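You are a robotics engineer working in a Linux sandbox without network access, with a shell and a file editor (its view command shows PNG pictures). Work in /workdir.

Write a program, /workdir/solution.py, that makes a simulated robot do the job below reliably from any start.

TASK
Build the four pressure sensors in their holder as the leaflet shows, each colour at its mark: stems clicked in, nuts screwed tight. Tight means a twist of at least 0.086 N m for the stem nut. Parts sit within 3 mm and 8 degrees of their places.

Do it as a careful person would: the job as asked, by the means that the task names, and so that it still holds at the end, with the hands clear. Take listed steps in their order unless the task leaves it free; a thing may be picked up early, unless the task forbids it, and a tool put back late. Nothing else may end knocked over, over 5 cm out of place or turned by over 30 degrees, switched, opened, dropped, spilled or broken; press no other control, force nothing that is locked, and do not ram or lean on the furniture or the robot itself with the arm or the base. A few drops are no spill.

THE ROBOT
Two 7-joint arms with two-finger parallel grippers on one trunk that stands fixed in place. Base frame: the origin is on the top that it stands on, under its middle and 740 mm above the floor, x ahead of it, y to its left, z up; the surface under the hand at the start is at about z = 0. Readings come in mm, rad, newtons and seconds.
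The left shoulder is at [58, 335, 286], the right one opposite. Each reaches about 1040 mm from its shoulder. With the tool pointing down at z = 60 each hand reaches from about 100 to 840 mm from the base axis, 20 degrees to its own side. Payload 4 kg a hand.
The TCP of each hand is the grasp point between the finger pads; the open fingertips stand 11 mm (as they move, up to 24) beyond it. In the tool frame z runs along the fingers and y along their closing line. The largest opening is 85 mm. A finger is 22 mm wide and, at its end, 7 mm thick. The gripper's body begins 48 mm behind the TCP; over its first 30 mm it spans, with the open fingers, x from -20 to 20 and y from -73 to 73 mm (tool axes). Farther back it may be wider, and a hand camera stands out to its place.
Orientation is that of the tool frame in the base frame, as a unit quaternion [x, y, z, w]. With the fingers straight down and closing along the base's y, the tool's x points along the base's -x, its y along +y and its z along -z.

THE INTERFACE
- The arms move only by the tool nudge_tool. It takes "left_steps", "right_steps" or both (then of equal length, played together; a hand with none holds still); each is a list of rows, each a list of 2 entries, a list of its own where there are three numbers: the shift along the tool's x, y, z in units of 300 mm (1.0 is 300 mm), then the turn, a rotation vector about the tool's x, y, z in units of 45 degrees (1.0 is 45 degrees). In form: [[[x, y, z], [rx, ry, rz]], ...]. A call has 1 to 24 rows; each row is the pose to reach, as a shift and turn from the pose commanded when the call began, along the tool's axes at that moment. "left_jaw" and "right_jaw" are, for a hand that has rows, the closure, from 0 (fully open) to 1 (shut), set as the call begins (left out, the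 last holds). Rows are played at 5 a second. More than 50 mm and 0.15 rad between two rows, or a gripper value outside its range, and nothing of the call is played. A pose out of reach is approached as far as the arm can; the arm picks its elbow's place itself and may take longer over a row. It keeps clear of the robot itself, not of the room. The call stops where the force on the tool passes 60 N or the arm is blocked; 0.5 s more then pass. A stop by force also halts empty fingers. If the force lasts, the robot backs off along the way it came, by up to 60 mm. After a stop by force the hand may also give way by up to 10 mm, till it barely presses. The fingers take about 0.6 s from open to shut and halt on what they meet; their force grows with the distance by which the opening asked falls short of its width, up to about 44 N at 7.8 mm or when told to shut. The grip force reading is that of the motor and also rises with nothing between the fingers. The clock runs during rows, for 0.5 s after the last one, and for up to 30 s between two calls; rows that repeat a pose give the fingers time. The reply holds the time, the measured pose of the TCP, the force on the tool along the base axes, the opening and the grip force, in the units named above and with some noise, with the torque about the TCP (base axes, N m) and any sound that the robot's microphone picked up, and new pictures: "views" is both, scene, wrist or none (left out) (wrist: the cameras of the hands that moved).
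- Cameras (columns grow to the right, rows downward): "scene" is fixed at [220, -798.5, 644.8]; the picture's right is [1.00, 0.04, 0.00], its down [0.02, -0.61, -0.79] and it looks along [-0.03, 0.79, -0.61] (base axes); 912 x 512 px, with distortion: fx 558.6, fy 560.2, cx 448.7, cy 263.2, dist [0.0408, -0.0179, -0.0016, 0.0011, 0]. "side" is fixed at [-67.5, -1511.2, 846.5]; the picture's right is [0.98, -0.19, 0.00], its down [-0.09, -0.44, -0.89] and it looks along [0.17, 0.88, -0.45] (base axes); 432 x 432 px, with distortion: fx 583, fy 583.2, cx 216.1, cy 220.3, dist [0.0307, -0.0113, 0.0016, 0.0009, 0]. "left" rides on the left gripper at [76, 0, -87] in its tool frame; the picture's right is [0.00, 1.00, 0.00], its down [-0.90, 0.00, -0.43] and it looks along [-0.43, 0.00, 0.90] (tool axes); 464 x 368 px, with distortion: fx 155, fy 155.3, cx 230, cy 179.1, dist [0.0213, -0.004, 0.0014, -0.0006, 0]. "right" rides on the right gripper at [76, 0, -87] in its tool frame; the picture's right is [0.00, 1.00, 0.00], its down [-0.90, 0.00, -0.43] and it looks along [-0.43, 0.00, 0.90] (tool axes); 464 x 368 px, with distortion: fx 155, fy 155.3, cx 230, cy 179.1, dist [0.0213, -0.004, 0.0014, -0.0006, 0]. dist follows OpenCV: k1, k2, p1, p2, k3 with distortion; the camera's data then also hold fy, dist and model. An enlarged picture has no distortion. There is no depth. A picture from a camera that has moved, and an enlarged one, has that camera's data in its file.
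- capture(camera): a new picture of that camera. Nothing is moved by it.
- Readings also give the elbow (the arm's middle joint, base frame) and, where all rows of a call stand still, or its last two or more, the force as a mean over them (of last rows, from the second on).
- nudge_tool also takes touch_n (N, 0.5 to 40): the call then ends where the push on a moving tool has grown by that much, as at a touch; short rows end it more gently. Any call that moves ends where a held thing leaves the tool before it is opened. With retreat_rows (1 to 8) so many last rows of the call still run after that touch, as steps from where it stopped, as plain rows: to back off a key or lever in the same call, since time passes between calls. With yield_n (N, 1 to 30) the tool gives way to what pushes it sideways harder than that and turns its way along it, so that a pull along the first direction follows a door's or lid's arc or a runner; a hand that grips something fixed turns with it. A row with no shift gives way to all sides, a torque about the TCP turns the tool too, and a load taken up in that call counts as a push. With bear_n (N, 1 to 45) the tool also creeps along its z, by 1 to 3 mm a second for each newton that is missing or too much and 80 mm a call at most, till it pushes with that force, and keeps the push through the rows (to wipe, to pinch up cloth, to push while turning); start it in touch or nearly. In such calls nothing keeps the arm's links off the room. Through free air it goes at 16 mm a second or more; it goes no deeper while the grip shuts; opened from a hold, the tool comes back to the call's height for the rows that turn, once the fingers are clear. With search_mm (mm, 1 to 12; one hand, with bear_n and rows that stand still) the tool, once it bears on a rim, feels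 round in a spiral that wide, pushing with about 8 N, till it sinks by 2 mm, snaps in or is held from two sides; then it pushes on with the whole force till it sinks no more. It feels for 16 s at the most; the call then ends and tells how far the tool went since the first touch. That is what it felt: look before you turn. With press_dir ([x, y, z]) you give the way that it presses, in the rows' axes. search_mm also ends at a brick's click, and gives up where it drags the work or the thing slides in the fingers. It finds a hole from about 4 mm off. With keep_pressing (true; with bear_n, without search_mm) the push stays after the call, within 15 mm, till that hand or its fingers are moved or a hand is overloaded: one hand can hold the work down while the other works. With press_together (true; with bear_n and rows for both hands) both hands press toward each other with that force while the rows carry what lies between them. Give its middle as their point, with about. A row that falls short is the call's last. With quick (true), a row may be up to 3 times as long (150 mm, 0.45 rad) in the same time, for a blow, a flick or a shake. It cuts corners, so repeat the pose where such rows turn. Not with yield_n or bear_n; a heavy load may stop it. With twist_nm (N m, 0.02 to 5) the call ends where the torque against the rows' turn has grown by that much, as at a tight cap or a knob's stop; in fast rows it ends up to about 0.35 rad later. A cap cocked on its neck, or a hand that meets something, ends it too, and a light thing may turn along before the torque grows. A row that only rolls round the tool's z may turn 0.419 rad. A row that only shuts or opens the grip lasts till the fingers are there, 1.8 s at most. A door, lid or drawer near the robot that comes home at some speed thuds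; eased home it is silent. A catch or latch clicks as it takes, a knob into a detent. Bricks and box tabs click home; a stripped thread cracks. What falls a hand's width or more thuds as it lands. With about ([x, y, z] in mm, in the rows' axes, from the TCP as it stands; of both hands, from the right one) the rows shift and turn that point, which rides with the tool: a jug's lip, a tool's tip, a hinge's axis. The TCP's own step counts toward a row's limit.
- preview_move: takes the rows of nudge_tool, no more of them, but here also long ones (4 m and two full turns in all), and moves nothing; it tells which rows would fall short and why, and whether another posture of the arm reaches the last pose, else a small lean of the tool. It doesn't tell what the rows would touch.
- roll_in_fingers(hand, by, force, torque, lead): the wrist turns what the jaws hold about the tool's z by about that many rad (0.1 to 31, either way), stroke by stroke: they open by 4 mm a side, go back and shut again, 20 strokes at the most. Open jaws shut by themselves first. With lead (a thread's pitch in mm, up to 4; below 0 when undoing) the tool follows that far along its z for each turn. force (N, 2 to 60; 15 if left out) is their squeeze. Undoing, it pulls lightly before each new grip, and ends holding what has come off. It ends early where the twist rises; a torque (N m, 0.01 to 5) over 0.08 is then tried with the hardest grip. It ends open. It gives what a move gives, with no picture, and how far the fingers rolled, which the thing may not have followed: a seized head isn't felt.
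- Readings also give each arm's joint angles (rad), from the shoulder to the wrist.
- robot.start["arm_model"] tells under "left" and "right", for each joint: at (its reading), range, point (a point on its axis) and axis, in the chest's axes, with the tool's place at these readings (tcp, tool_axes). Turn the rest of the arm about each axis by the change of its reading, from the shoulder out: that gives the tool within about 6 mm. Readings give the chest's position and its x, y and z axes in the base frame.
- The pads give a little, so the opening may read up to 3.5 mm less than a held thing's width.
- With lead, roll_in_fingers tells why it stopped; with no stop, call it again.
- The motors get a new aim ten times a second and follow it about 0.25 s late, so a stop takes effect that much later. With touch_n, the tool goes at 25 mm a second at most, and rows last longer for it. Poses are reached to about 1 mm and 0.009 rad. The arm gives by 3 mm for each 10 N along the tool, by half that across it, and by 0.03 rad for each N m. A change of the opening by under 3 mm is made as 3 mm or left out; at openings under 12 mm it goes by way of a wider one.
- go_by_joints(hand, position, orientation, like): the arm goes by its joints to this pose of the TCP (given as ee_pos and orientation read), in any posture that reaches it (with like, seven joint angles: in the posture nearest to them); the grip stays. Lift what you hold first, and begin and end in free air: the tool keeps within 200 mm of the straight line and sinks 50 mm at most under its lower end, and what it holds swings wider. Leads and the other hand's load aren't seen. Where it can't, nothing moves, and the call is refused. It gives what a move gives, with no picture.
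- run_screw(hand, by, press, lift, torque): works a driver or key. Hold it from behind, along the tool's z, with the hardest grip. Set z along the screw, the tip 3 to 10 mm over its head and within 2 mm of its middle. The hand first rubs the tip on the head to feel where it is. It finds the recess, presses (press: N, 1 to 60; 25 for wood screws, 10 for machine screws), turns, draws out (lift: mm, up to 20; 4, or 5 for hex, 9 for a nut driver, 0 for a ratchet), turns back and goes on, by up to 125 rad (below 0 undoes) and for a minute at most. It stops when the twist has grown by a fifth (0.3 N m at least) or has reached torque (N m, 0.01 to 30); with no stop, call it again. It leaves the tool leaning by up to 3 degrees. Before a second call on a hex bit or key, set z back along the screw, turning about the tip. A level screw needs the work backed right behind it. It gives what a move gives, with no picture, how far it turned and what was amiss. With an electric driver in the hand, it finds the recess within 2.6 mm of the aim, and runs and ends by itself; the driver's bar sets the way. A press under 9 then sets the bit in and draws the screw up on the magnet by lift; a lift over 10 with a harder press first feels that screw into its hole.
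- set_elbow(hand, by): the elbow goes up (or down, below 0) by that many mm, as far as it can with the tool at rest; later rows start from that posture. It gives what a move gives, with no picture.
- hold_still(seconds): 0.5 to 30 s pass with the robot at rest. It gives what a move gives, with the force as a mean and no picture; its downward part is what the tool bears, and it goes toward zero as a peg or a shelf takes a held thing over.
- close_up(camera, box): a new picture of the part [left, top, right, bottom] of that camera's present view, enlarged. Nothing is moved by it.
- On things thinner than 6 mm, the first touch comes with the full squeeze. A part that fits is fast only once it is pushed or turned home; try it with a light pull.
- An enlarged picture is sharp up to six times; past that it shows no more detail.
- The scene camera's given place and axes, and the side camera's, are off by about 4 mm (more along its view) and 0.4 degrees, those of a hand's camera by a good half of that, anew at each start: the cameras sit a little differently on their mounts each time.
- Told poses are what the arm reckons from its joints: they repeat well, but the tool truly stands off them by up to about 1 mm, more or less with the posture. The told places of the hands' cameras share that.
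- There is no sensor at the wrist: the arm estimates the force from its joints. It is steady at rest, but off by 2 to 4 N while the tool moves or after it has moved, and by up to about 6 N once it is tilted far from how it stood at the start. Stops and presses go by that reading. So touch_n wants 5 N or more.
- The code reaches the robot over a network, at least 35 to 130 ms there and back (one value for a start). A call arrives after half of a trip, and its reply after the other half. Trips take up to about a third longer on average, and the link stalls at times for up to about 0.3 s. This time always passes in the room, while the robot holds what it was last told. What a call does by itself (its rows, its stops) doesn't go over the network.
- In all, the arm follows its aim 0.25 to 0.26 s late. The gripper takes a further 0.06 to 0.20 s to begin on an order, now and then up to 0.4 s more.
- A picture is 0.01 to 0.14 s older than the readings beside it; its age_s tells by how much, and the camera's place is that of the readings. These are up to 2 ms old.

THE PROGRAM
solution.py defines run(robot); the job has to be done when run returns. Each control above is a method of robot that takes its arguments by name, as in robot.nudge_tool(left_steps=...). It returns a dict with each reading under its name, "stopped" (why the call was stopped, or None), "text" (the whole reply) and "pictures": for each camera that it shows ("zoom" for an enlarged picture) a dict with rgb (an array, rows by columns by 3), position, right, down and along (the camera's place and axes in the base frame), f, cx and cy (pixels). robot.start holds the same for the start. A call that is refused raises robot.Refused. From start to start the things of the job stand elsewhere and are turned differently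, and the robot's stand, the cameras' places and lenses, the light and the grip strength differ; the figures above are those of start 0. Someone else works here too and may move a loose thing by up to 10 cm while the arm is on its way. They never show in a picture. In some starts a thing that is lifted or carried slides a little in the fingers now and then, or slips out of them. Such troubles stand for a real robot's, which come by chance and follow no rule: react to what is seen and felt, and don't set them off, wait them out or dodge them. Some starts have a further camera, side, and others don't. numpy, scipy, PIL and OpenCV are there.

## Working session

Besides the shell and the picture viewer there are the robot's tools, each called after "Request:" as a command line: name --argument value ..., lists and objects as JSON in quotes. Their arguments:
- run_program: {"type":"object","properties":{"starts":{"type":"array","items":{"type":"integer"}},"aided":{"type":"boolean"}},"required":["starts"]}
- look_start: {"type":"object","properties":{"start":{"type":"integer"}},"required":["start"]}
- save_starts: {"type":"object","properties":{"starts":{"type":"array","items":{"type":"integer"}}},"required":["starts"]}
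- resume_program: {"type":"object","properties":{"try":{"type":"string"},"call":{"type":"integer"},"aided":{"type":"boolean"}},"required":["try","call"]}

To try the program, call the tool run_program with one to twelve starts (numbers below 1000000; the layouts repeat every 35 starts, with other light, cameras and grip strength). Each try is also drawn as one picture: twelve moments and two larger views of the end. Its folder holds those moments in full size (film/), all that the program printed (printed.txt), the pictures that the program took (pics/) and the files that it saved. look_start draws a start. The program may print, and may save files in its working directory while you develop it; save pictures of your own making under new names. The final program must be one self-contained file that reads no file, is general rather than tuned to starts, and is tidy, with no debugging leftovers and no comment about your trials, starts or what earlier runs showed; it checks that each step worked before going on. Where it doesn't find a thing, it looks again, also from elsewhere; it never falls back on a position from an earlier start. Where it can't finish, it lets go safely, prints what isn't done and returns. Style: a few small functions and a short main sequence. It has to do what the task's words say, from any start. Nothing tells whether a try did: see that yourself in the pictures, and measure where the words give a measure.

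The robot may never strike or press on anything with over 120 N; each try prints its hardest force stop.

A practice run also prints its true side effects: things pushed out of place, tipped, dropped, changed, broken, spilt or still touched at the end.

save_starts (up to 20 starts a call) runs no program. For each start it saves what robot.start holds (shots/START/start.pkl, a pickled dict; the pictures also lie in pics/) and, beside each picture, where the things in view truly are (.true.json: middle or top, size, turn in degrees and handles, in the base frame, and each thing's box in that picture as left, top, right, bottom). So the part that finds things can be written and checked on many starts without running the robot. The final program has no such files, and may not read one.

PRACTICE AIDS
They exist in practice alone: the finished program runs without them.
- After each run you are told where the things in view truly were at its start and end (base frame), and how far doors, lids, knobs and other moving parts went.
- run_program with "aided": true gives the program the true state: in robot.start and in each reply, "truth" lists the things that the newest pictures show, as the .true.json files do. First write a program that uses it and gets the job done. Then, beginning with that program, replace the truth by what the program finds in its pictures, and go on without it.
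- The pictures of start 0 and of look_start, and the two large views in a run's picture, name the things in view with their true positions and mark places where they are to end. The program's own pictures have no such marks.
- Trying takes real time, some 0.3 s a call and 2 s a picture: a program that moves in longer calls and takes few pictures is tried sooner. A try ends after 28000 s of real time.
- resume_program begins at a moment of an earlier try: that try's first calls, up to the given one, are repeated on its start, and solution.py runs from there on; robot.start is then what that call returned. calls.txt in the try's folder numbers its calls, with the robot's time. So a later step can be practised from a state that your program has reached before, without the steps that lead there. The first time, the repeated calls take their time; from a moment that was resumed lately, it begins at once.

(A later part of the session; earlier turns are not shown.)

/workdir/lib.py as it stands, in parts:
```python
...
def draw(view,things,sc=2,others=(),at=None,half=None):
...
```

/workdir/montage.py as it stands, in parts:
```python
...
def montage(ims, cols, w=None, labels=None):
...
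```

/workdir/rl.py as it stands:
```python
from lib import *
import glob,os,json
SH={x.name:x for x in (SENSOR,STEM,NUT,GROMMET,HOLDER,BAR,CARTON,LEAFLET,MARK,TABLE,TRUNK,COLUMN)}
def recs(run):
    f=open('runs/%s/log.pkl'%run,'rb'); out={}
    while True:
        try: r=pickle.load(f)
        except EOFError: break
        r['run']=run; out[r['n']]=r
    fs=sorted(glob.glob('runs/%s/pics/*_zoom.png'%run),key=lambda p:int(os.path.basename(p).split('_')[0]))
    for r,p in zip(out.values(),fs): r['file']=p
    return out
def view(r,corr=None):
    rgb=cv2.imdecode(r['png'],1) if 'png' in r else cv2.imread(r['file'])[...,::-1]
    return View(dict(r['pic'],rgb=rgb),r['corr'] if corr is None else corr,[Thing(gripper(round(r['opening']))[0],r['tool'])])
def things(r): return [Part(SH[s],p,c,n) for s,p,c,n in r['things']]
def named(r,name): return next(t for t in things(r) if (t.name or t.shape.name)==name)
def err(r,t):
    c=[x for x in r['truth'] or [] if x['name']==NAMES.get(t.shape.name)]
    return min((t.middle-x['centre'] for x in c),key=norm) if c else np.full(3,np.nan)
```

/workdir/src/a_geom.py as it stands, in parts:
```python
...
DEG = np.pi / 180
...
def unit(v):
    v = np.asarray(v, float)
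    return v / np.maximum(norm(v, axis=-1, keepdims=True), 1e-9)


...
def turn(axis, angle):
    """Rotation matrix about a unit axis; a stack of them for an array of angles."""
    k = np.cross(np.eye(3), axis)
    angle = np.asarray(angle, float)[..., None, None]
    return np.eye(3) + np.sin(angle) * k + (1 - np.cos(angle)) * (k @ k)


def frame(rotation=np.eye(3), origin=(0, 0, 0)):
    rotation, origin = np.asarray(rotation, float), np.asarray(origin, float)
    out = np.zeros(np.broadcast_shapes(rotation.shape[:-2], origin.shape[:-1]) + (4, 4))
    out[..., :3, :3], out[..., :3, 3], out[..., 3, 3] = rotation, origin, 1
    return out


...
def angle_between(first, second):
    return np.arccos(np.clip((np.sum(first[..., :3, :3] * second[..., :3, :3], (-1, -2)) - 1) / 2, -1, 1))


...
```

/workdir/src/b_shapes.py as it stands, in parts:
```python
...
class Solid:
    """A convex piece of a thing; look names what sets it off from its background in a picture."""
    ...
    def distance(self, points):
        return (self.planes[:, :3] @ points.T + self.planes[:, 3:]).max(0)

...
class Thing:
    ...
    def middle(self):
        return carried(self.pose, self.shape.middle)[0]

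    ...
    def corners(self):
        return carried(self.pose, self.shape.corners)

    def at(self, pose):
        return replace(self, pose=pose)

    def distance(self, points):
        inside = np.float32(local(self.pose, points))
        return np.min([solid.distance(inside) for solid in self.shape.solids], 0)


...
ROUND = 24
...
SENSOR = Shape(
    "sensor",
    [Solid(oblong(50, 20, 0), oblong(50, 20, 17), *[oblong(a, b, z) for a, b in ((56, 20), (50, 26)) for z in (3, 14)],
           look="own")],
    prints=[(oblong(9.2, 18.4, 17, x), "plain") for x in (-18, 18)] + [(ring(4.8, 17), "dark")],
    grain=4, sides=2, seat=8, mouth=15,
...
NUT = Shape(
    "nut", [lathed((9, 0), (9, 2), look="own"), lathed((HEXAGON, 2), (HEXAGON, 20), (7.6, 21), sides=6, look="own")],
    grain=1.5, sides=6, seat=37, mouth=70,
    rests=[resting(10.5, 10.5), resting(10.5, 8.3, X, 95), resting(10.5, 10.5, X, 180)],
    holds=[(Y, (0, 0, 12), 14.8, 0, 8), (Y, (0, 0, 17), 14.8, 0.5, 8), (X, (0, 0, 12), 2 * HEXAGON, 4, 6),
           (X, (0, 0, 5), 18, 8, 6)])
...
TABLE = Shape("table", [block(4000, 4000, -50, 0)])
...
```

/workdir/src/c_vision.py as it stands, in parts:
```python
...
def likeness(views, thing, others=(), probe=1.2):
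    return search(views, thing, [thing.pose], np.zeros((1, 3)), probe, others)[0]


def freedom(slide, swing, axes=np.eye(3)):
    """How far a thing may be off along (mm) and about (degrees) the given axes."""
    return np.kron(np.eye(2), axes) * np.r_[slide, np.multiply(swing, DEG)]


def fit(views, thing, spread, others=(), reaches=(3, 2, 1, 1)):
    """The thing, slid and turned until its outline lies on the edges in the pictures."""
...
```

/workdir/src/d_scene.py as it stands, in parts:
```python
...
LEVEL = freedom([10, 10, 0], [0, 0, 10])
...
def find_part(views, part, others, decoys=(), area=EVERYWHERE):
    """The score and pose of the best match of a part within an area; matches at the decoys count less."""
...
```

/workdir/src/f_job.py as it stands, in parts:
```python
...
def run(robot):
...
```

```bash
cd /workdir && ./ev 024_start7 150 1200 | grep -v build_in | cut -c1-100 | grep -v "seen 0.[89].*\(8.5\|6.4\|4.5\|10.5\)\] ax" | head -90
```

```text
150 CHAOS drop blue sensor at [3.6 15.1 71.3]
151 TROUBLE it slipped out of the fingers
159 < seen 0.81 red sensor  [357.1 181.8 16.5] ax[0.91 0.41 0. ] ERR[0.1 0.8 -0.5] 
171 < carry [379.8 125.3 8. ],True 
178 < carry [379.8 125.3 8. ],True 
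183 TROUBLE no hand can get there
190 < seen 0.83 yellow sensor  [353.5 93. 23.5] ax[-0.73 0.69 0. ] ERR[0.5 -0. -0.5] 
204 < carry [252.6 64.2 28. ],False
215 < seen 0.84 green sensor  [384. 1.8 23.5] ax[1. 0.09 0. ] ERR[-0. 0.8 -0.5] 
225 < carry [379.7 -14.7 8. ],True 
240 < seen 0.81 blue sensor  [388.7 -82.5 26. ] ax[0.48 0.87 0.04] ERR[-0.3 0.5 2. ] 
251 < carry [379.7 -84.7 8. ],True 
275 < seen 0.73 yellow sensor  [260.3 60.6 28. ] ax[-0. 0. -1.] ERR[0.3 0.6 0. ] 
288 < carry [379.8 55.3 8. ],True 
318 < carry [233.1 -60. 9.2],False
337 < carry [246.6 83.3 9.2],False
344 < seen 0.81 green stem  [383.7 -132.4 14.4] ax[0.97 0.22 -0.1 ] ERR[-0.3 0.6 0.4] 
353 < carry [326.6 283.3 9.2],False
354 TROUBLE it slipped out of the fingers
372 < carry [233.1 -20. 9.2],False
393 CHAOS drop red stem at [-26.4 -33.1 27.3]
394 TROUBLE it slipped out of the fingers
411 CHAOS drop yellow stem at [-47.6 5.9 29.2]
412 TROUBLE it slipped out of the fingers
432 CHAOS drop green stem at [4.3 11.2 28.6]
433 TROUBLE it slipped out of the fingers
451 < carry [233.1 -60. 9.2],False
458 < seen 0.64 red stem  [409.7 87.1 21.4] ax[0.77 0.63 -0.1 ] ERR[-2.3 -0.9 0.4] 
475 < carry [379.8 125.5 16. ],True 
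496 < seen 0.83 yellow stem  [354.5 98.5 18.9] ax[1. 0.08 -0.03] ERR[-57.5 10.5 -2.1] 
508 < carry [283.3 46.6 9.2],False
515 < find_part green stem 0.37 [383.9 -50.3 21.4] ax[0.74 -0.66 -0.1 ] ERR[123.9 -29.3 15.4]
526 < find_part green stem 0.77 [392.6 -56.2 21.4] ax[0.82 -0.57 -0.1 ] ERR[132.6 -35.2 15.4] 
532 < seen 0.94 green stem  [391.9 -56.9 21.4] ax[0.83 -0.54 -0.1 ] ERR[131.9 -35.9 15.4] 
544 < carry [326.6 283.3 9.2],False
564 CHAOS drop blue stem at [-111. 2.6 39.5]
565 TROUBLE it slipped out of the fingers
586 < carry [379.2 55.8 16. ],True 
601 TROUBLE its top is 9 mm off its height
620 < carry [379.8 -14.3 16. ],True 
637 < seen 0.81 blue stem  [311.3 -19.7 11.3] ax[0.57 0.81 0.15] ERR[0.3 0.3 0.3] 
641 TROUBLE it is no longer there
646 < find_part yellow stem 0.34 [380.5 47.7 30.4] ax[0.99 -0.04 -0.1 ] ERR[1.5 -9.3 -21.6]
656 < find_part yellow stem 0.50 [331.5 40.3 35. ] ax[0. 0. 1.] ERR[-47.5 -16.7 -17. ]
706 < find_part yellow stem 0.48 [332.6 39.3 35. ] ax[0. -0. -1.] ERR[-46.4 -17.7 -17. ]
711 < find_part yellow stem 0.23 [379.3 61.4 43. ] ax[0. 0. 1.] ERR[0.3 4.4 -9. ]
711 TROUBLE it is not to be seen
716 < find_part blue stem 0.38 [274.9 -68.2 27. ] ax[0. -0. -1.] ERR[14.9 16.8 21. ] 
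723 < find_part yellow stem 0.42 [334. 39.2 35. ] ax[0. 0. 1.] ERR[-45. -17.8 -17. ] 
723 < find_part blue stem 0.93 [259.7 -84.6 6.4] ax[0.69 0.72 -0.1 ] ERR[-0.3 0.4 0.4] 
740 < carry [380.3 -85.2 16. ],True 
762 TROUBLE its top is 9 mm off its height
810 < find_part yellow stem 0.46 [339.5 67.5 35. ] ax[0. -0. -1.] ERR[-39.5 10.5 -17. ]
817 < find_part yellow stem 0.17 [355.5 46.6 42. ] ax[0. 0. -1.] ERR[-23.5 -10.4 -10. ]
817 TROUBLE it is not to be seen
821 TROUBLE its sensor is not to be seen
825 TROUBLE its sensor is not to be seen
829 TROUBLE its sensor is not to be seen
834 < seen 0.75 red grommet  [300.7 -121.5 4.5] ax[0. 0. 1.] ERR[-0.3 0.5 -0.5] 
844 CHAOS drop red grommet at [-5.4 -17.3 59.4]
845 TROUBLE it slipped out of the fingers
850 < seen 0.85 green grommet  [307.6 -5.6 7.3] ax[-0.18 0.22 0.96] ERR[0.6 -0.6 2.3] 
858 TROUBLE the fingers did not get hold of it
872 CHAOS drop blue grommet at [26. 67.3 48.8]
873 TROUBLE it slipped out of the fingers
878 < seen 0.63 red grommet  [378.8 91.8 19.5] ax[0. 0. 1.] ERR[-0.2 -0.2 -0.5] 
888 < carry [380.2 125. 28. ],True 
905 < seen 0.73 green grommet  [307.9 -5.5 6.9] ax[-0.09 0.18 0.98] ERR[-0.1 0.5 1.9] 
915 CHAOS drop green grommet at [-47.8 6.7 56.7]
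916 TROUBLE it slipped out of the fingers
930 < carry [380.3 -85.6 28. ],True 
947 < seen 0.72 green grommet  [308.8 -6.2 7.5] ax[-0.01 0.18 0.98] ERR[0.8 -0.2 2.5] 
955 TROUBLE the fingers did not get hold of it
960 < seen 0.55 green grommet  [308.2 -8.7 4.5] ax[0. 0. 1.] ERR[0.2 0.3 -0.5] 
971 < carry [380.4 -14.3 28. ],True 
997 CHAOS drop red nut at [-10.9 -14.6 51. ]
998 TROUBLE it slipped out of the fingers
1013 CHAOS drop green nut at [-5. -15. 50.5]
1014 TROUBLE it slipped out of the fingers
1029 CHAOS drop blue nut at [-54.3 13.8 42.5]
1030 TROUBLE it slipped out of the fingers
1035 < find_part red nut 0.38 [332.2 108.5 18.5] ax[0. 0. 1.] ERR[64.2 80.5 10.5] 
1042 < find_part yellow stem 0.53 [330.1 72.9 35. ] ax[0. 0. 1.] ERR[-48.9 15.9 -17. ]
1042 < find_part red nut 0.79 [253.1 -42.1 10.5] ax[0. 0. 1.] ERR[-0.9 0.9 2.5] 
1047 < seen 0.85 red nut  [253.5 -42.3 8.3] ax[0.8 0.59 -0.09] ERR[-0.5 0.7 0.3] 
1059 < carry [380.5 125.3 37. ],True 
1076 < find_part green nut 0.26 [397.1 -16.3 35.5] ax[0. 0. 1.] ERR[129.1 -44.3 27.5] 
1086 < find_part green nut 0.84 [266. -208.9 8.3] ax[0.77 -0.64 -0.09] ERR[-1. 1.1 0.3] 
1094 < seen 0.85 green nut  [266.7 -209.4 8.3] ax[-0.76 0.64 -0.09] ERR[-0.3 0.6 0.3] 
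1106 < carry [380.5 -14.4 37. ],True 
```

```bash
cd /workdir && ./lg 024_start7 572 601 150 | grep -v "set_e\|> "; cat > tmp/a.py <<'E'
from rl import *
R=recs('024_start7'); ims=[]
for n in [k for k in R if 585<k<600]+[644,646,709,821,848,850,945]:
    if n in R: ims.append(draw(view(R[n]),[],1)); print(n,end=' ')
cv2.imwrite('tmp/m.png',montage(ims,3))
E
python3 - < tmp/a.py
```

```text
 574 1055.6 . nudge r 4 [343.9 55.1 119.6] F [-0.3 -0.1 -0.9] Tz -0.09 o64.7 g0 
 575 1055.6 < find_part yellow sensor's stem 0.96,[283. 47.6 9.2] [259.8 61.2 6.4] ax[-0.86 0.5 -0.1 ] ERR[-2.2 1.2 0.4] 
 575 1055.6 < settle yellow sensor's stem [283. 47.6 9.2] [259.9 61.2 6.4] ax[-0.86 0.5 -0.1 ] ERR[-2.1 1.2 0.4] 
 575 1055.6 < inspect yellow sensor's stem True 
 577 1059.0 . nudge r 10 [249.2 67.3 66. ] F [-2.3 -1.5 -0.4] Tz 0.22 o64.7 g0 
 578 1060.8 . nudge r 3 {'right_jaw': 0.76} [249.1 67.4 66. ] F [-2. -1.5 -0.2] Tz 0.20 o20.9 g0 
 578 1060.8 < reach_for yellow sensor's stem right,[22.9 0. 37. ],10.00 
 578 1060.8 tilt 36 q [1.53 0.82 0.04 1.7 0.63 1.02 0.66]
 579 1060.8 < track yellow sensor's stem 0.95 [259.7 60.4 6.4] ax[-0.86 0.51 -0.1 ] ERR[-2.3 0.4 0.4] 
 580 1062.2 . nudge r 3 [249.1 67.4 66. ] F [-2.2 -1.7 -0.1] Tz 0.22 o20.9 g0 
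 581 1067.0 . nudge r 21 {'touch_n': 6} [249.4 66.9 28. ] F [-2.4 -0.3 0.5] Tz 0.11 o20.9 g0 
 582 1068.4 . nudge r 3 {'right_jaw': 0.99} [249.4 67. 28.1] F [-2.1 -0.1 1. ] Tz 0.11 o9.6 g39 
 582 1068.4 < pick yellow sensor's stem right 
 584 1073.9 . nudge r 24 [346.5 67.1 80.6] F [-3.1 -0.4 -2.2] Tz -0.07 o9.6 g39 
 585 1075.8 . nudge r 6 [359.8 67.5 82. ] F [-2.8 -2.1 -1.7] Tz -0.02 o9.6 g40 
 586 1077.3 < carry [379.2 55.8 16. ],True 
 586 1077.3 tilt 60 q [1.59 1.05 0.26 1.51 0.78 1.21 -2.46]
 587 1077.3 < track yellow sensor 0.13 [379.2 55.8 16.5] ax[1. -0.01 0. ] ERR[-0.8 0.8 -0.5] 
 588 1078.7 . nudge r 3 [359.4 66.7 66.8] F [-3.2 -1.2 0.3] Tz 0.33 o9.6 g40 
 589 1080.7 . nudge r 10 {'touch_n': 6} [359.5 67. 60.9] F [-1.7 -2.9 -1.6] Tz 0.24 o9.6 g40 TOUCH7
 590 1082.3 . nudge r 7 {'touch_n': 12} [359.7 67.3 60.9] F [-1.9 -1.3 0.8] Tz -0.06 o9.6 g40 TOUCH5
 591 1099.5 . nudge r 2 {'bear_n': 10, 'search_mm': 4} [359.7 67.7 57. ] F [-4.8 -4.5 7.1] Tz 0.41 o9.6 g40 the right tool went since the first touch:
 592 1101.4 . nudge r 3 {'right_jaw': 0.76} [359.3 67.7 57. ] F [-3.7 -3.1 -0.9] Tz 0.24 o20.3 g0 
 594 1105.7 . nudge r 18 [379.9 55.5 105.6] F [0.3 -1.9 -0.2] Tz 0.01 o20.3 g0 
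 595 1107.2 . nudge r 3 {'right_jaw': 1.0} [379.9 55.5 105.5] F [0.5 -1.9 -0.3] Tz 0.00 o0.0 g29 
 596 1107.2 < track yellow sensor 0.30 [378.8 54.9 16.5] ax[1. 0.02 0. ] ERR[-1.2 -0.1 -0.5] 
 597 1108.5 . nudge r 3 [379. 55. 102.6] F [1. -1.4 4.2] Tz 0.19 o0.0 g29 
 597 1108.5 < stand_over yellow sensor's stem right,[378.8 54.9 94. ] 
 597 1108.5 tilt 0 q [0.93 0.67 0.09 1.61 -0.07 0.86 -2.37]
 598 1109.7 . nudge r 8 {'touch_n': 6} [379.4 55.4 102.6] F [-0.4 -0.7 -3.1] Tz 0.00 o0.0 g29 TOUCH3
 599 1112.2 . nudge r 16 {'touch_n': 24} [379.3 55.7 102.7] F [-0.2 -1.7 0.8] Tz 0.02 o0.0 g29 TOUCH9
 600 1115.9 . nudge r 23 {'touch_n': 40} [381.1 58.9 102.9] F [1. -1.3 1.3] Tz -0.05 o0.0 g29 TOUCH15
 601 1117.1 . nudge r 3 [381. 59.2 127.7] F [0.4 -1.7 -1.1] Tz -0.14 o0.0 g29 
 601 1117.1 TROUBLE its top is 9 mm off its height
587 596 644 646 709 821 848 850 945 
```

View /workdir/tmp/m.png

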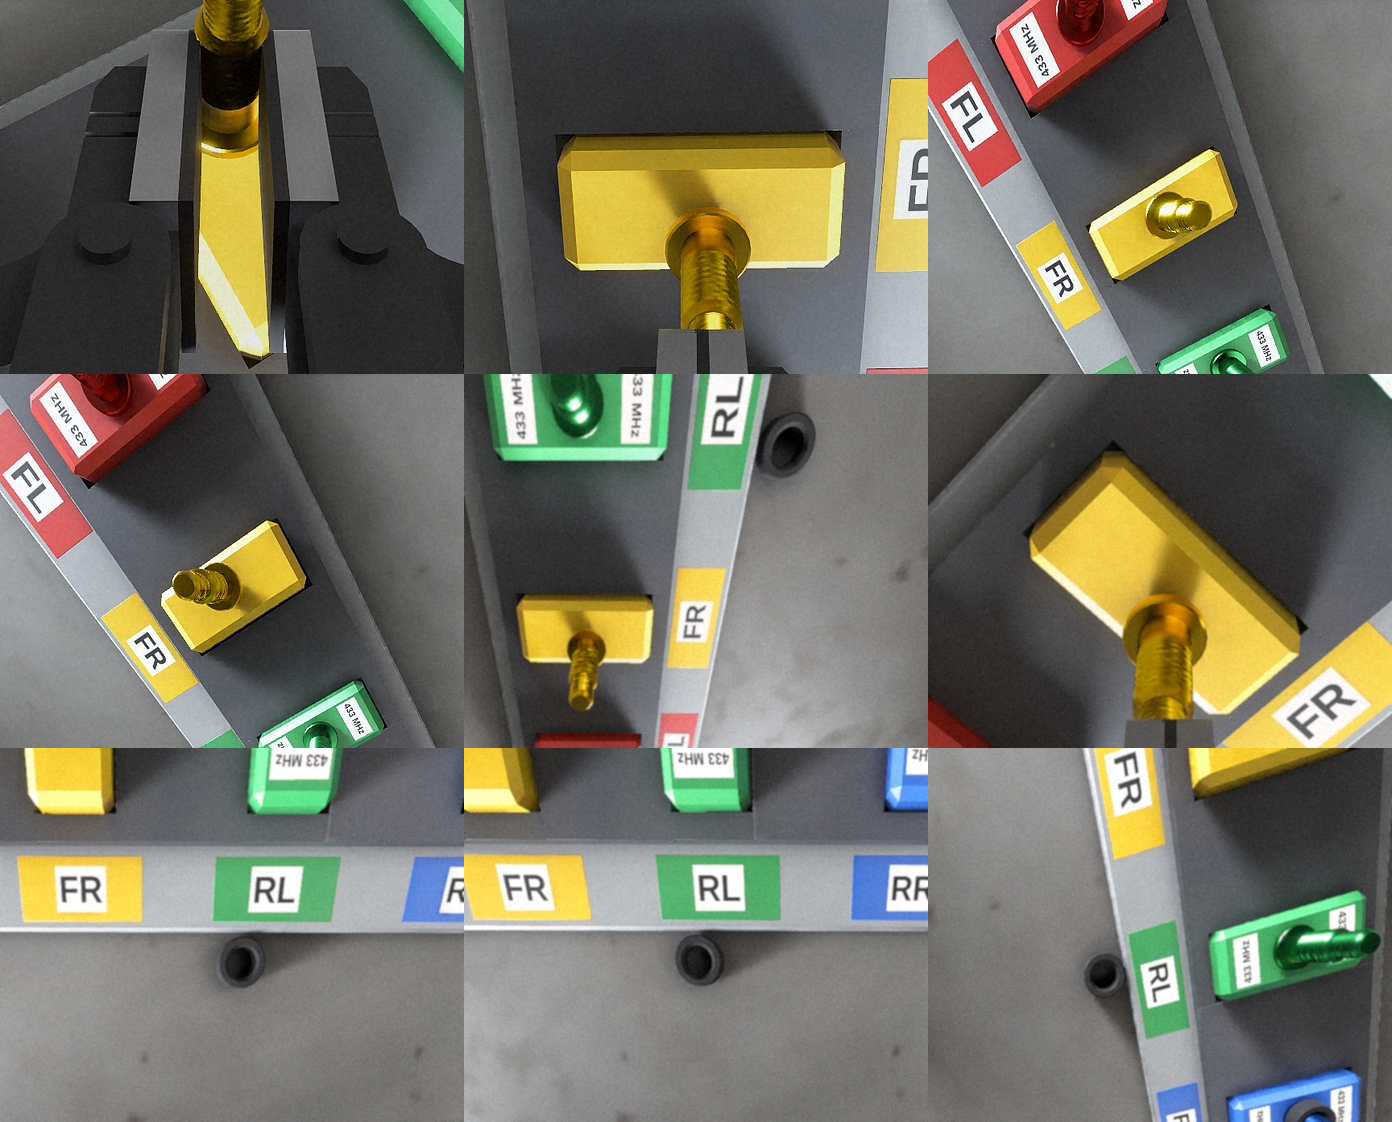

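```bash
cd /workdir && ./ev 024_start8 150 1320 | grep -v build_in | cut -c1-100 | grep -v "seen 0.[89].*\(8.5\|6.4\|4.5\|10.5\)\] ax" | awk '{k=$2$3$4; if(k!=l||$3!="carry")print; l=k}' | head -80
```

```text
153 < seen 0.67 red sensor  [316.9 128.2 8.5] ax[0.9 0.43 0. ] ERR[45.9 36.2 -0.5] 
163 < carry [340. 240. 17.],False
170 < seen 0.70 yellow sensor  [390.1 -76.4 23.5] ax[0.83 0.56 0. ] ERR[119.1 -168.4 14.5] 
182 < carry [252.6 35.8 28. ],False
189 < find_part green sensor 0.00, None 
199 < find_part green sensor 0.89 [255.7 -35.7 8.5] ax[-0.94 0.33 0. ] ERR[-15.3 -127.7 -0.5] 
221 < carry [267.4 -75.8 28. ],False
228 < seen 0.76 blue sensor  [394.5 -153.2 23.5] ax[0.98 0.2 0. ] ERR[123.5 -245.2 14.5] 
237 < carry [379.6 -185.6 8. ],True 
268 < carry [360. 240. 17.],False
276 < seen 0.86 yellow sensor  [260. 39.6 28. ] ax[0. 0. -1.] ERR[-11. -52.4 19. ] 
288 < carry [379.7 -45.6 8. ],True 
304 < seen 0.89 green sensor  [260.3 -80.8 28. ] ax[0. 0. -1.] ERR[-10.7 -172.8 19. ] 
315 < carry [379.7 -115.6 8. ],True 
344 < carry [375.8 247.4 28. ],False
356 < seen 0.74 red sensor  [381.2 239.3 28. ] ax[-0. 0. -1.] ERR[-25.8 29.3 19. ] 
370 < carry [379.7 24.4 8. ],True 
377 TROUBLE its sensor is not to be seen
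381 TROUBLE its sensor is not to be seen
385 TROUBLE its sensor is not to be seen
389 TROUBLE its sensor is not to be seen
393 TROUBLE its sensor is not to be seen
397 TROUBLE its sensor is not to be seen
414 < carry [236.7 53.4 9.2],False
434 CHAOS drop green stem at [-42.6 -33.9 30.3]
435 TROUBLE it slipped out of the fingers
453 < carry [260. -106.9 9.2],False
472 CHAOS drop yellow stem at [-74.1 33.9 27.7]
473 TROUBLE it slipped out of the fingers
481 < find_part green stem 0.29 [327.2 -132. 35. ] ax[0. 0. 1.] ERR[58.2 22. 29. ]
493 < find_part green stem 0.90 [228. -89.5 6.4] ax[0.68 0.72 -0.1 ] ERR[-41. 64.5 0.4] 
512 < carry [236.7 26.6 9.2],False
529 < carry [283.3 -66.6 9.2],False
536 < find_part yellow stem 0.36 [374.6 -41.5 43. ] ax[0. 0. 1.] ERR[105.6 112.5 37. ]
547 < find_part yellow stem 0.93 [334.3 -87.4 14.4] ax[0.85 -0.52 -0.1 ] ERR[65.3 66.6 8.4] 
552 < seen 0.77 yellow stem  [334. -86.5 18.8] ax[0.86 -0.5 0.11] ERR[65. 67.5 12.8] 
565 < carry [381.6 -45.2 16. ],True 
597 < carry [380.3 -115.8 16. ],True 
663 < carry [260. 66.9 9.2],False
665 TROUBLE it does not go in
680 CHAOS drop blue stem at [-30.2 43.8 30.1]
681 TROUBLE it slipped out of the fingers
699 TROUBLE the right arm fell short (stopped in row 4 (right hand): the arm was blocked; the comman
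702 < carry [233.1 40. 9.2],False
710 < seen 0.66 blue stem  [371.3 -163.4 28.6] ax[0.2 -0.95 0.26] ERR[102.3 -9.4 22.6] 
724 < carry [380.8 -185.6 16. ],True 
756 < carry [380.5 -113.6 16. ],True 
785 TROUBLE its top is -7 mm off its height
790 < find_part green stem 0.43 [395.1 -109. 31.4] ax[0.96 0.27 -0.1 ] ERR[126.1 45. 25.4]
803 < find_part green stem 0.53 [328.2 -99.8 35. ] ax[0. 0. 1.] ERR[59.2 54.2 29. ]
809 < find_part green stem 0.33 [377.5 -124.1 31.4] ax[-0.99 -0.04 -0.1 ] ERR[108.5 29.9 25.4]
863 < find_part green stem 0.47 [339.7 -99. 35. ] ax[0. -0. -1.] ERR[70.7 55. 29. ]
869 < find_part green stem 0.32 [367.3 -121.5 31.4] ax[0.99 -0.08 -0.1 ] ERR[98.3 32.5 25.4]
869 TROUBLE it is not to be seen
874 TROUBLE its sensor is not to be seen
879 TROUBLE its sensor is not to be seen
884 TROUBLE its sensor is not to be seen
888 TROUBLE its sensor is not to be seen
903 TROUBLE the fingers did not get hold of it
917 CHAOS drop blue grommet at [23.4 50.7 54.7]
918 TROUBLE it slipped out of the fingers
933 CHAOS drop yellow grommet at [-74.8 -24.2 44. ]
934 TROUBLE it slipped out of the fingers
941 < find_part blue grommet 0.56 [396.3 -154.3 19.5] ax[0. 0. 1.] ERR[-68.7 78.7 14.5] 
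948 < find_part green stem 0.40 [389.4 -106.4 21.4] ax[-0.99 0.02 -0.1 ] ERR[120.4 47.6 15.4]
948 < find_part blue grommet 0.89 [293.6 -116.8 4.5] ax[0. 0. 1.] ERR[95.6 -10.8 -0.5] 
961 TROUBLE the fingers did not get hold of it
966 < find_part yellow grommet 0.28 [344.5 -45.6 19.5] ax[0. 0. 1.] ERR[131.5 -23.6 14.5] 
973 < find_part green stem 0.35 [333.3 -98. 35. ] ax[0. 0. 1.] ERR[64.3 56. 29. ]
973 < find_part yellow grommet 0.55 [388.6 -254. 4.5] ax[0. 0. 1.] ERR[-76.4 -21. -0.5]
978 < find_part yellow grommet 0.51 [377.8 -285.5 4.5] ax[0. 0. 1.] ERR[-87.2 -52.5 -0.5] 
1046 < find_part green stem 0.32 [320.8 -99.5 35. ] ax[0. -0. -1.] ERR[51.8 54.5 29. ]
1046 < find_part yellow grommet 0.84 [397.1 -153.9 19.5] ax[0. 0. 1.] ERR[-67.9 79.1 14.5] 
1054 < seen 0.59 yellow grommet  [395.9 -153.7 19.5] ax[0. 0. 1.] ERR[-69.1 79.3 14.5] 
1064 < carry [380.5 -45.8 28. ],True 
1081 < seen 0.76 blue grommet  [293. -117.2 4.5] ax[0. 0. 1.] ERR[95. -11.2 -0.5] 
1088 TROUBLE the fingers did not get hold of it
1093 < seen 0.79 blue grommet  [293.6 -117.3 4.5] ax[0. 0. 1.] ERR[95.6 -11.3 -0.5] 
1105 < carry [379.8 -186.6 28. ],True 
1130 CHAOS drop yellow nut at [-6.4 -11.4 49.9]
```

```bash
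cd /workdir && ./lg 024_start8 692 702 150 | grep -v "set_e\|> "; ./lg 024_start8 894 903 150 | grep -v "set_e\|> "; ./lg 024_start8 1081 1088 150 | grep -v "set_e\|> ";  ./ev 024_start8 1130 1320 | grep -v build_in | cut -c1-80; grep -c . runs/024_start8/log.txt; grep -h "touch_n': \(24\|40\)" -B1 runs/024_start[678]/log.txt | awk '/touch_n.: 6/{match($0,/\[[^]]*\]/); a=substr($0,RSTART,RLENGTH)} /touch_n.: (24|40)/{match($0,/\[[^]]*\]/); print a,$8,substr($0,RSTART,RLENGTH),/snap/}' | sed 's/  */ /g' | head -20
```

```text
 692 1392.8 . nudge r 3 {'right_jaw': 0.76} [259.3 28.8 66.9] F [2. -3. 0.] Tz 0.27 o20.2 g0 
 692 1392.8 < reach_for green sensor's stem right,[23.2 0. 34. ],10.00 
 692 1392.8 tilt 28 q [0.66 0.56 -0.2 2.36 -2.1 0.27 -0.31]
 693 1392.8 < track green sensor's stem 0.93 [259.2 38.5 6.4] ax[-0.01 -0.99 -0.1 ] ERR[-9.8 192.5 0.4] 
 694 1394.1 . nudge r 3 [259.3 28.8 66.9] F [2.1 -3.1 0.1] Tz 0.28 o20.2 g0 
 695 1399.1 . nudge r 22 {'touch_n': 6} [258.8 29.2 28.9] F [2.7 -0.3 -2.1] Tz 0.39 o20.2 g0 
 696 1400.7 . nudge r 3 {'right_jaw': 0.99} [258.9 29.2 29. ] F [2.7 -0.2 -1.8] Tz 0.39 o9.7 g42 
 696 1400.7 < pick green sensor's stem right 
 698 1406.5 . nudge r 24 [350.4 -85.2 110. ] F [2.2 -2.5 -1.8] Tz 0.21 o9.7 g43 
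 699 1408.1 . nudge r 13 [364.4 -99.5 113.2] F [1.2 -1.3 -1.6] Tz 0.16 o9.7 g43 right hand out of reach, approached as far as the arm can: row 4 (row 
 699 1408.1 TROUBLE the right arm fell short (stopped in row 4 (right hand): the arm was blocked
 701 1416.7 . nudge r 20 [269.1 40.7 48.8] F [0.4 -1.6 -1.9] Tz 0.06 o9.7 g43 
 702 1419.7 < carry [233.1 40. 9.2],False cpu4.0
 702 1419.7 tilt 28 q [0.43 0.96 -0.63 1.59 -3. -1.02 2.14]
 894 1708.2 < find_part yellow sensor's grommet 0.87,[193.2 -105.3 0. ] [193.2 -105.3 4.5] ax[0. 0. 1.] ERR[-4.8 0.7 -0.5] 
 894 1708.2 < settle yellow sensor's grommet [193.2 -105.3 0. ] [193.2 -105.3 4.5] ax[0. 0. 1.] ERR[-4.8 0.7 -0.5] 
 894 1708.2 < inspect yellow sensor's grommet True 
 896 1713.2 . nudge r 20 [533.2 -335.4 364.5] F [0.5 0.1 -1.9] Tz 0.06 o0.0 g33 
 899 1720.5 . nudge l 21 [195.1 -107.4 64.5] F [-1.3 2.2 1.7] Tz 0.09 o0.0 g34 
 900 1721.9 . nudge l 3 {'left_jaw': 0.68} [195.1 -107.3 64.5] F [-1.3 2.3 1.7] Tz 0.09 o26.6 g0 
 900 1721.9 < reach_for yellow sensor's grommet left,[0. 0. 25.8],17.80 
 900 1721.9 tilt 0 q [1.21 0.67 -0.09 1.79 0.08 0.69 -0.11]
 901 1721.9 < track yellow sensor's grommet 1.00 [192.8 -105.7 4.5] ax[0. 0. 1.] ERR[-5.2 0.3 -0.5] 
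 902 1723.2 . nudge l 3 [192.9 -106. 64.3] F [0.1 -0.4 -0.6] Tz 0.10 o26.6 g0 
 903 1727.3 . nudge l 22 {'touch_n': 6} [193.2 -105.7 35.3] F [-3.3 1.7 -1.9] Tz -0.09 o26.6 g0 TOUCH18
 903 1727.3 TROUBLE the fingers did not get hold of it
1081 1946.0 < find_part blue sensor's grommet 0.76,[293. -117.2 -0. ] [293. -117.2 4.5] ax[0. 0. 1.] ERR[95. -11.2 -0.5] 
1081 1946.0 < settle blue sensor's grommet [293. -117.2 0. ] [293. -117.2 4.5] ax[0. 0. 1.] ERR[95. -11.2 -0.5] 
1081 1946.0 < inspect blue sensor's grommet True 
1083 1949.9 . nudge l 15 [293. -117.1 62.8] F [-1.2 1.4 1.6] Tz 0.00 o13.3 g0 
1085 1952.9 . nudge l 3 {'left_jaw': 0.68} [293.1 -117.2 63.1] F [-2.9 0.8 -0.3] Tz -0.05 o27.4 g0 
1085 1952.9 < reach_for blue sensor's grommet left,[0. 0. 25.8],17.80 
1085 1952.9 tilt 0 q [1.09 0.74 -0. 1.62 0.01 0.78 2.4 ]
1086 1952.9 < track blue sensor's grommet 0.83 [293.6 -117.4 4.5] ax[0. 0. 1.] ERR[95.6 -11.4 -0.5] 
1087 1954.2 . nudge l 3 [294.1 -117.1 64. ] F [-3.2 2.2 -1.5] Tz -0.10 o27.4 g0 
1088 1959.1 . nudge l 22 {'touch_n': 6} [293.5 -117.7 28.8] F [-0.5 2.2 0.2] Tz -0.04 o27.4 g0 TOUCH21
1088 1959.1 TROUBLE the fingers did not get hold of it
1130 CHAOS drop yellow nut at [-6.4 -11.4 49.9]
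1131 TROUBLE it slipped out of the fingers
1137 < seen 0.92 blue nut  [150.2 -249.8 10.5] ax[0. 0. 1.] ERR[-0.8 0.2 -0.5] 
1147 CHAOS drop blue nut at [-97.2 -25.7 31.8]
1148 TROUBLE it slipped out of the fingers
1154 < find_part yellow nut 0.37 [332.5 -27. 18.5] ax[0. 0. 1.] ERR[66.5 222. 7.
1161 < find_part green stem 0.39 [380.3 -121.9 30.4] ax[-0.99 -0.05 -0.1 ] ERR[1
1161 < find_part yellow nut 0.89 [253.9 -122.7 10.5] ax[0. 0. 1.] ERR[-12.1 126.
1167 < seen 0.87 yellow nut  [254.1 -122.4 10.5] ax[0. 0. 1.] ERR[-11.9 126.6 -0
1178 < carry [380.8 -45.4 37. ],True 
1195 < seen 0.46 blue nut  [332.5 -201.7 -0.3] ax[0.1 -0.05 0.99] ERR[66.5 47.3 
1195 TROUBLE no hand can get at it
1195 > shove blue nut
1195 TROUBLE no hand can get there
1200 < seen 0.45 blue nut  [331.9 -168.4 18.5] ax[0. 0. 1.] ERR[65.9 80.6 7.5] 
1208 TROUBLE the fingers did not get hold of it
1213 < find_part blue nut 0.29 [334.1 -202.7 18.5] ax[0. -0. -1.] ERR[68.1 46.3 
1222 < find_part green stem 0.46 [324. -133.7 35. ] ax[0. -0. -1.] ERR[55. 20.3 
1222 < find_part blue nut 0.43 [378.5 -180.8 33.5] ax[0. 0. 1.] ERR[112.5 68.2 2
1279 < find_part green stem 0.50 [340. -127.8 35. ] ax[0. 0. -1.] ERR[71. 26.2 2
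1279 < find_part blue nut 0.89 [141.9 -164.5 10.5] ax[0. 0. 1.] ERR[-9.1 85.5 -0
1289 < seen 0.74 blue nut  [143.7 -167.4 10.5] ax[0. 0. 1.] ERR[-7.3 82.6 -0.5] 
1298 < carry [380.6 -186.3 37. ],True 
1554
[281.7 175.3 95. ] 24} [281.3 174.5 93.8] 1
[279.3 -36.6 95. ] 24} [279.2 -36.5 93.8] 1
[380. 125.3 94.7] 24} [379.7 125.4 93.4] 1
[379.4 55.4 102.6] 24} [379.3 55.7 102.7] 0
[379.4 55.4 102.6] 40} [381.1 58.9 102.9] 0
[379.8 -14.1 94.9] 24} [379.3 -14. 94. ] 1
[381.3 -83.9 95.1] 24} [380.6 -83.7 93.8] 1
[380.7 55. 102.9] 24} [381.3 54. 102.7] 0
[380.7 55. 102.9] 40} [380.5 53.9 103. ] 0
[381.6 -45.2 95.6] 24} [382.1 -44.6 94.2] 1
[ 382.4 -183.9 95.4] 24} [ 381.7 -184. 94.2] 1
```

```bash
cd /workdir && cat > insp.py <<'E'
from rl import *
def looks(run):
    "pairs of inspect views: (n, record, views, part, others)"
    R=recs(run); ns=[n for n,r in R.items() if r['fn'] and r['fn'][-1].startswith("inspect")]
    for a,b in zip(ns,ns[1:]):
        if b-a==2:
            r=R[b]; T=things(r); p=next((t for t in T if t.name==r['fn'][-1][8:]),None)
            if p: p.attempts=1; p.lifted=True; yield b,r,[view(R[a]),view(r)],p,[t for t in T if t is not p]
E
cat > tmp/a.py <<'E'
from insp import *
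from multiprocessing import Pool
FACE=replace(SENSOR,solids=[Solid(SENSOR.corners)])
def job(run):
  out=[]
  for n,r,V,p,O in looks(run):
    if run=='024_start6' and 340<n<700: continue
    sc,pose=find_part(V,p,O,[],p.middle[:2,None]+[-50,50])
    if sc<0.45: continue
    level=fit(V,p.at(pose),LEVEL,O); s='%s %d %s %.2f tz%.1f'%(run[2:].replace('start',''),n,p.shape.name,sc,pose[2,2]); show=False
    if not all(o.distance(level.corners).min() > 3 for o in O if o.shape is not TABLE):
        free=fit(V,level,freedom([5]*3,[10,10,10*(p.shape.sides<ROUND)],level.pose[:3,:3]),O,(4,3,2,1,1)); a,b=likeness(V,level,O,.7),likeness(V,free,O,.7); dz=norm(free.corners[:,2]-level.corners[:,2],np.inf)
        if dz>3: show=True; s+=' LEAN %.2f>%.2f dz%.0f tilt%.0f ez %.1f>%.1f pen %.1f>%.1f exy%.0f'%(a,b,dz,angle_between(free.pose,level.pose)/DEG,err(r,level)[2],err(r,free)[2],*[min(o.distance(t.corners).min() for o in O) for t in (level,free)],norm(err(r,free)[:2]))
    flip=frame(origin=p.shape.middle)@frame(turn(X,np.pi))@frame(origin=-p.shape.middle)
    if p.shape is SENSOR and pose[2,2]<.9: show=True; s+=' FACE %.2f %.2f cos %s'%(*[likeness(V,Thing(FACE,q),O,.7) for q in (level.pose,level.pose@flip)],np.array([unit(v.eye-level.middle)@pose[:3,2] for v in V]))
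    if p.shape is NUT: show=True; s+=' NUT %s'%np.array([likeness(V,t,O,k) for k in (.7,.4) for t in (level,fit(V,level.at(level.pose@flip),LEVEL,O))])
    if show: out.append(s)
  return out
with Pool(2) as P: print('\n'.join(sum(P.map(job,['024_start6','024_start7','024_start8','024_start14','022_start13','022_start24','020_start0'],1),[])))
E
python3 - < tmp/a.py
```

```text
4_6 198 sensor 0.61 tz-1.0 LEAN 0.38>0.53 dz4 tilt6 ez -0.5>1.1 pen 0.0>-0.5 exy1 FACE -1.00 -0.01 cos [-0.95 -0.95]
4_6 235 sensor 0.88 tz0.0 FACE -1.00 -1.00 cos [0.   0.01]
4_6 309 sensor 0.58 tz-1.0 LEAN 0.41>0.72 dz11 tilt10 ez -4.5>1.8 pen -3.0>1.6 exy1 FACE -1.00 -0.00 cos [-0.95 -0.94]
4_6 314 sensor 0.73 tz0.0 LEAN 0.49>0.78 dz12 tilt11 ez -5.0>1.5 pen -3.0>1.3 exy1 FACE -1.00 0.02 cos [-0.24 -0.26]
4_6 331 sensor 0.65 tz-1.0 LEAN 0.38>0.84 dz11 tilt9 ez -4.5>2.0 pen -3.0>2.3 exy1 FACE -1.00 -0.00 cos [-0.98 -0.98]
4_6 336 sensor 0.73 tz0.0 LEAN 0.48>0.78 dz12 tilt11 ez -5.0>1.5 pen -3.0>1.8 exy1 FACE -1.00 0.03 cos [-0.23 -0.26]
4_6 763 grommet 0.46 tz1.0 LEAN 0.45>0.19 dz7 tilt12 ez 0.5>-5.8 pen -0.9>-7.0 exy77
4_6 1115 nut 0.95 tz1.0 NUT [0.87 0.46 0.58 0.3 ]
4_6 1150 nut 0.90 tz-0.1 NUT [0.9  0.79 0.68 0.53]
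4_7 190 sensor 0.83 tz-1.0 FACE -1.00 0.00 cos [-0.99 -0.97]
4_7 240 sensor 0.81 tz1.0 LEAN 0.60>0.72 dz4 tilt3 ez -0.5>2.0 pen 0.0>1.1 exy1
4_7 275 sensor 0.73 tz0.0 FACE -1.00 0.71 cos [-0.25 -0.25]
4_7 496 stem 0.83 tz-0.1 LEAN 0.45>0.60 dz5 tilt5 ez nan>nan pen -0.1>-1.4 exynan
4_7 637 stem 0.81 tz-0.1 LEAN 0.56>0.90 dz12 tilt15 ez -4.6>0.3 pen -3.8>0.2 exy0
4_7 850 grommet 0.85 tz1.0 LEAN 0.66>0.88 dz5 tilt16 ez -0.5>2.3 pen 0.0>0.8 exy1
4_7 905 grommet 0.88 tz1.0 LEAN 0.69>0.79 dz4 tilt11 ez -0.5>1.9 pen 0.0>0.7 exy1
4_7 947 grommet 0.87 tz1.0 LEAN 0.71>0.87 dz5 tilt11 ez -0.5>2.5 pen 0.0>0.0 exy1
4_7 960 grommet 0.85 tz1.0 LEAN 0.69>0.77 dz4 tilt11 ez -0.5>1.6 pen 0.0>0.2 exy0
4_7 988 nut 0.95 tz1.0 NUT [0.84 0.41 0.63 0.24]
4_7 1003 nut 0.94 tz1.0 NUT [0.83 0.62 0.59 0.43]
4_7 1020 nut 0.92 tz1.0 NUT [0.82 0.55 0.57 0.36]
4_7 1047 nut 0.85 tz-0.1 NUT [0.78 0.84 0.58 0.62]
4_7 1094 nut 0.85 tz-0.1 NUT [0.76 0.6  0.52 0.41]
4_7 1127 nut 0.46 tz1.0 LEAN 0.29>0.28 dz4 tilt13 ez -35.5>-37.4 pen -0.3>-3.7 exy74 NUT [0.29 0.22 0.19 0.15]
4_7 1141 nut 0.46 tz1.0 LEAN 0.29>0.17 dz10 tilt7 ez -35.5>-44.3 pen -0.3>-2.2 exy74 NUT [0.29 0.22 0.19 0.14]
4_7 1158 nut 0.85 tz-0.1 NUT [0.88 0.82 0.69 0.63]
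4_8 153 sensor 0.67 tz-1.0 FACE -1.00 -0.02 cos [-0.88 -0.84]
4_8 170 sensor 0.70 tz-1.0 FACE -1.00 -0.04 cos [-0.91 -0.98]
4_8 205 sensor 0.90 tz-1.0 FACE -1.00 0.00 cos [-0.98 -0.98]
4_8 256 sensor 0.85 tz-1.0 FACE -1.00 -0.00 cos [-0.98 -0.98]
4_8 276 sensor 0.86 tz0.0 FACE -1.00 -1.00 cos [0. 0.]
4_8 304 sensor 0.89 tz0.0 FACE -1.00 -1.00 cos [-0.   -0.01]
4_8 332 sensor 0.86 tz-1.0 FACE -1.00 -0.00 cos [-0.95 -0.95]
4_8 356 sensor 0.74 tz0.0 FACE -1.00 0.45 cos [-0.26 -0.26]
4_8 552 stem 0.77 tz-0.1 LEAN 0.53>0.86 dz10 tilt13 ez nan>nan pen -3.1>-0.1 exynan
4_8 710 stem 0.65 tz-0.1 LEAN 0.39>0.56 dz17 tilt22 ez nan>nan pen -8.3>1.2 exynan
4_8 941 grommet 0.56 tz1.0 LEAN 0.22>0.50 dz4 tilt21 ez nan>nan pen 0.0>-2.7 exynan
4_8 978 grommet 0.51 tz1.0 LEAN 0.31>0.46 dz13 tilt41 ez nan>nan pen -4.9>-5.2 exynan
4_8 1121 nut 0.87 tz1.0 NUT [0.88 0.57 0.71 0.36]
4_8 1137 nut 0.92 tz1.0 NUT [0.88 0.37 0.7  0.22]
4_8 1167 nut 0.87 tz1.0 NUT [0.86 0.54 0.72 0.34]
4_8 1195 nut 0.46 tz1.0 LEAN 0.25>0.33 dz20 tilt10 ez nan>nan pen -0.3>-11.8 exynan NUT [0.25 0.35 0.17 0.25]
4_8 1200 nut 0.45 tz1.0 LEAN 0.31>0.22 dz13 tilt27 ez nan>nan pen -0.3>-4.1 exynan NUT [0.31 0.23 0.22 0.17]
4_8 1289 nut 0.74 tz1.0 NUT [0.41 0.85 0.24 0.69]
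4_14 147 sensor 0.56 tz0.0 LEAN 0.33>0.32 dz7 tilt11 ez nan>nan pen 0.0>-3.3 exynan FACE -1.00 -1.00 cos [-0.03  0.03]
4_14 204 sensor 0.66 tz-1.0 FACE -1.00 -0.01 cos [-0.98 -0.98]
4_14 223 sensor 0.62 tz0.0 FACE -1.00 0.64 cos [-0.2  -0.42]
4_14 277 sensor 0.88 tz-1.0 FACE -1.00 -0.00 cos [-1.   -0.92]
4_14 298 sensor 0.77 tz0.0 FACE -1.00 0.48 cos [-0.25 -0.25]
4_14 448 sensor 0.81 tz0.0 FACE -1.00 -1.00 cos [0.01 0.  ]
2_13 502 nut 0.98 tz1.0 NUT [0.86 0.53 0.6  0.36]
2_13 523 nut 0.91 tz1.0 NUT [0.77 0.65 0.54 0.42]
2_13 538 nut 0.97 tz1.0 NUT [0.79 0.56 0.46 0.33]
2_13 556 nut 0.98 tz1.0 NUT [0.86 0.5  0.56 0.3 ]
2_13 590 nut 0.92 tz1.0 NUT [0.79 0.63 0.53 0.42]
2_24 240 stem 0.64 tz-0.1 LEAN 0.37>0.59 dz12 tilt12 ez -4.6>1.7 pen -4.0>0.5 exy0
2_24 488 nut 1.00 tz1.0 NUT [0.89 0.56 0.64 0.37]
2_24 507 nut 0.86 tz1.0 NUT [0.69 0.44 0.52 0.29]
2_24 531 nut 0.89 tz1.0 NUT [0.79 0.38 0.56 0.2 ]
2_24 552 nut 0.89 tz1.0 NUT [0.82 0.43 0.58 0.27]
0_0 256 stem 0.78 tz-0.1 LEAN 0.50>0.87 dz12 tilt16 ez -4.6>0.2 pen -3.8>0.2 exy1
0_0 539 nut 0.98 tz1.0 NUT [0.83 0.54 0.59 0.32]
0_0 559 nut 0.90 tz1.0 NUT [0.7  0.4  0.47 0.22]
0_0 578 nut 0.91 tz1.0 NUT [0.7  0.54 0.51 0.33]
0_0 598 nut 0.84 tz1.0 NUT [0.75 0.4  0.54 0.23]
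```

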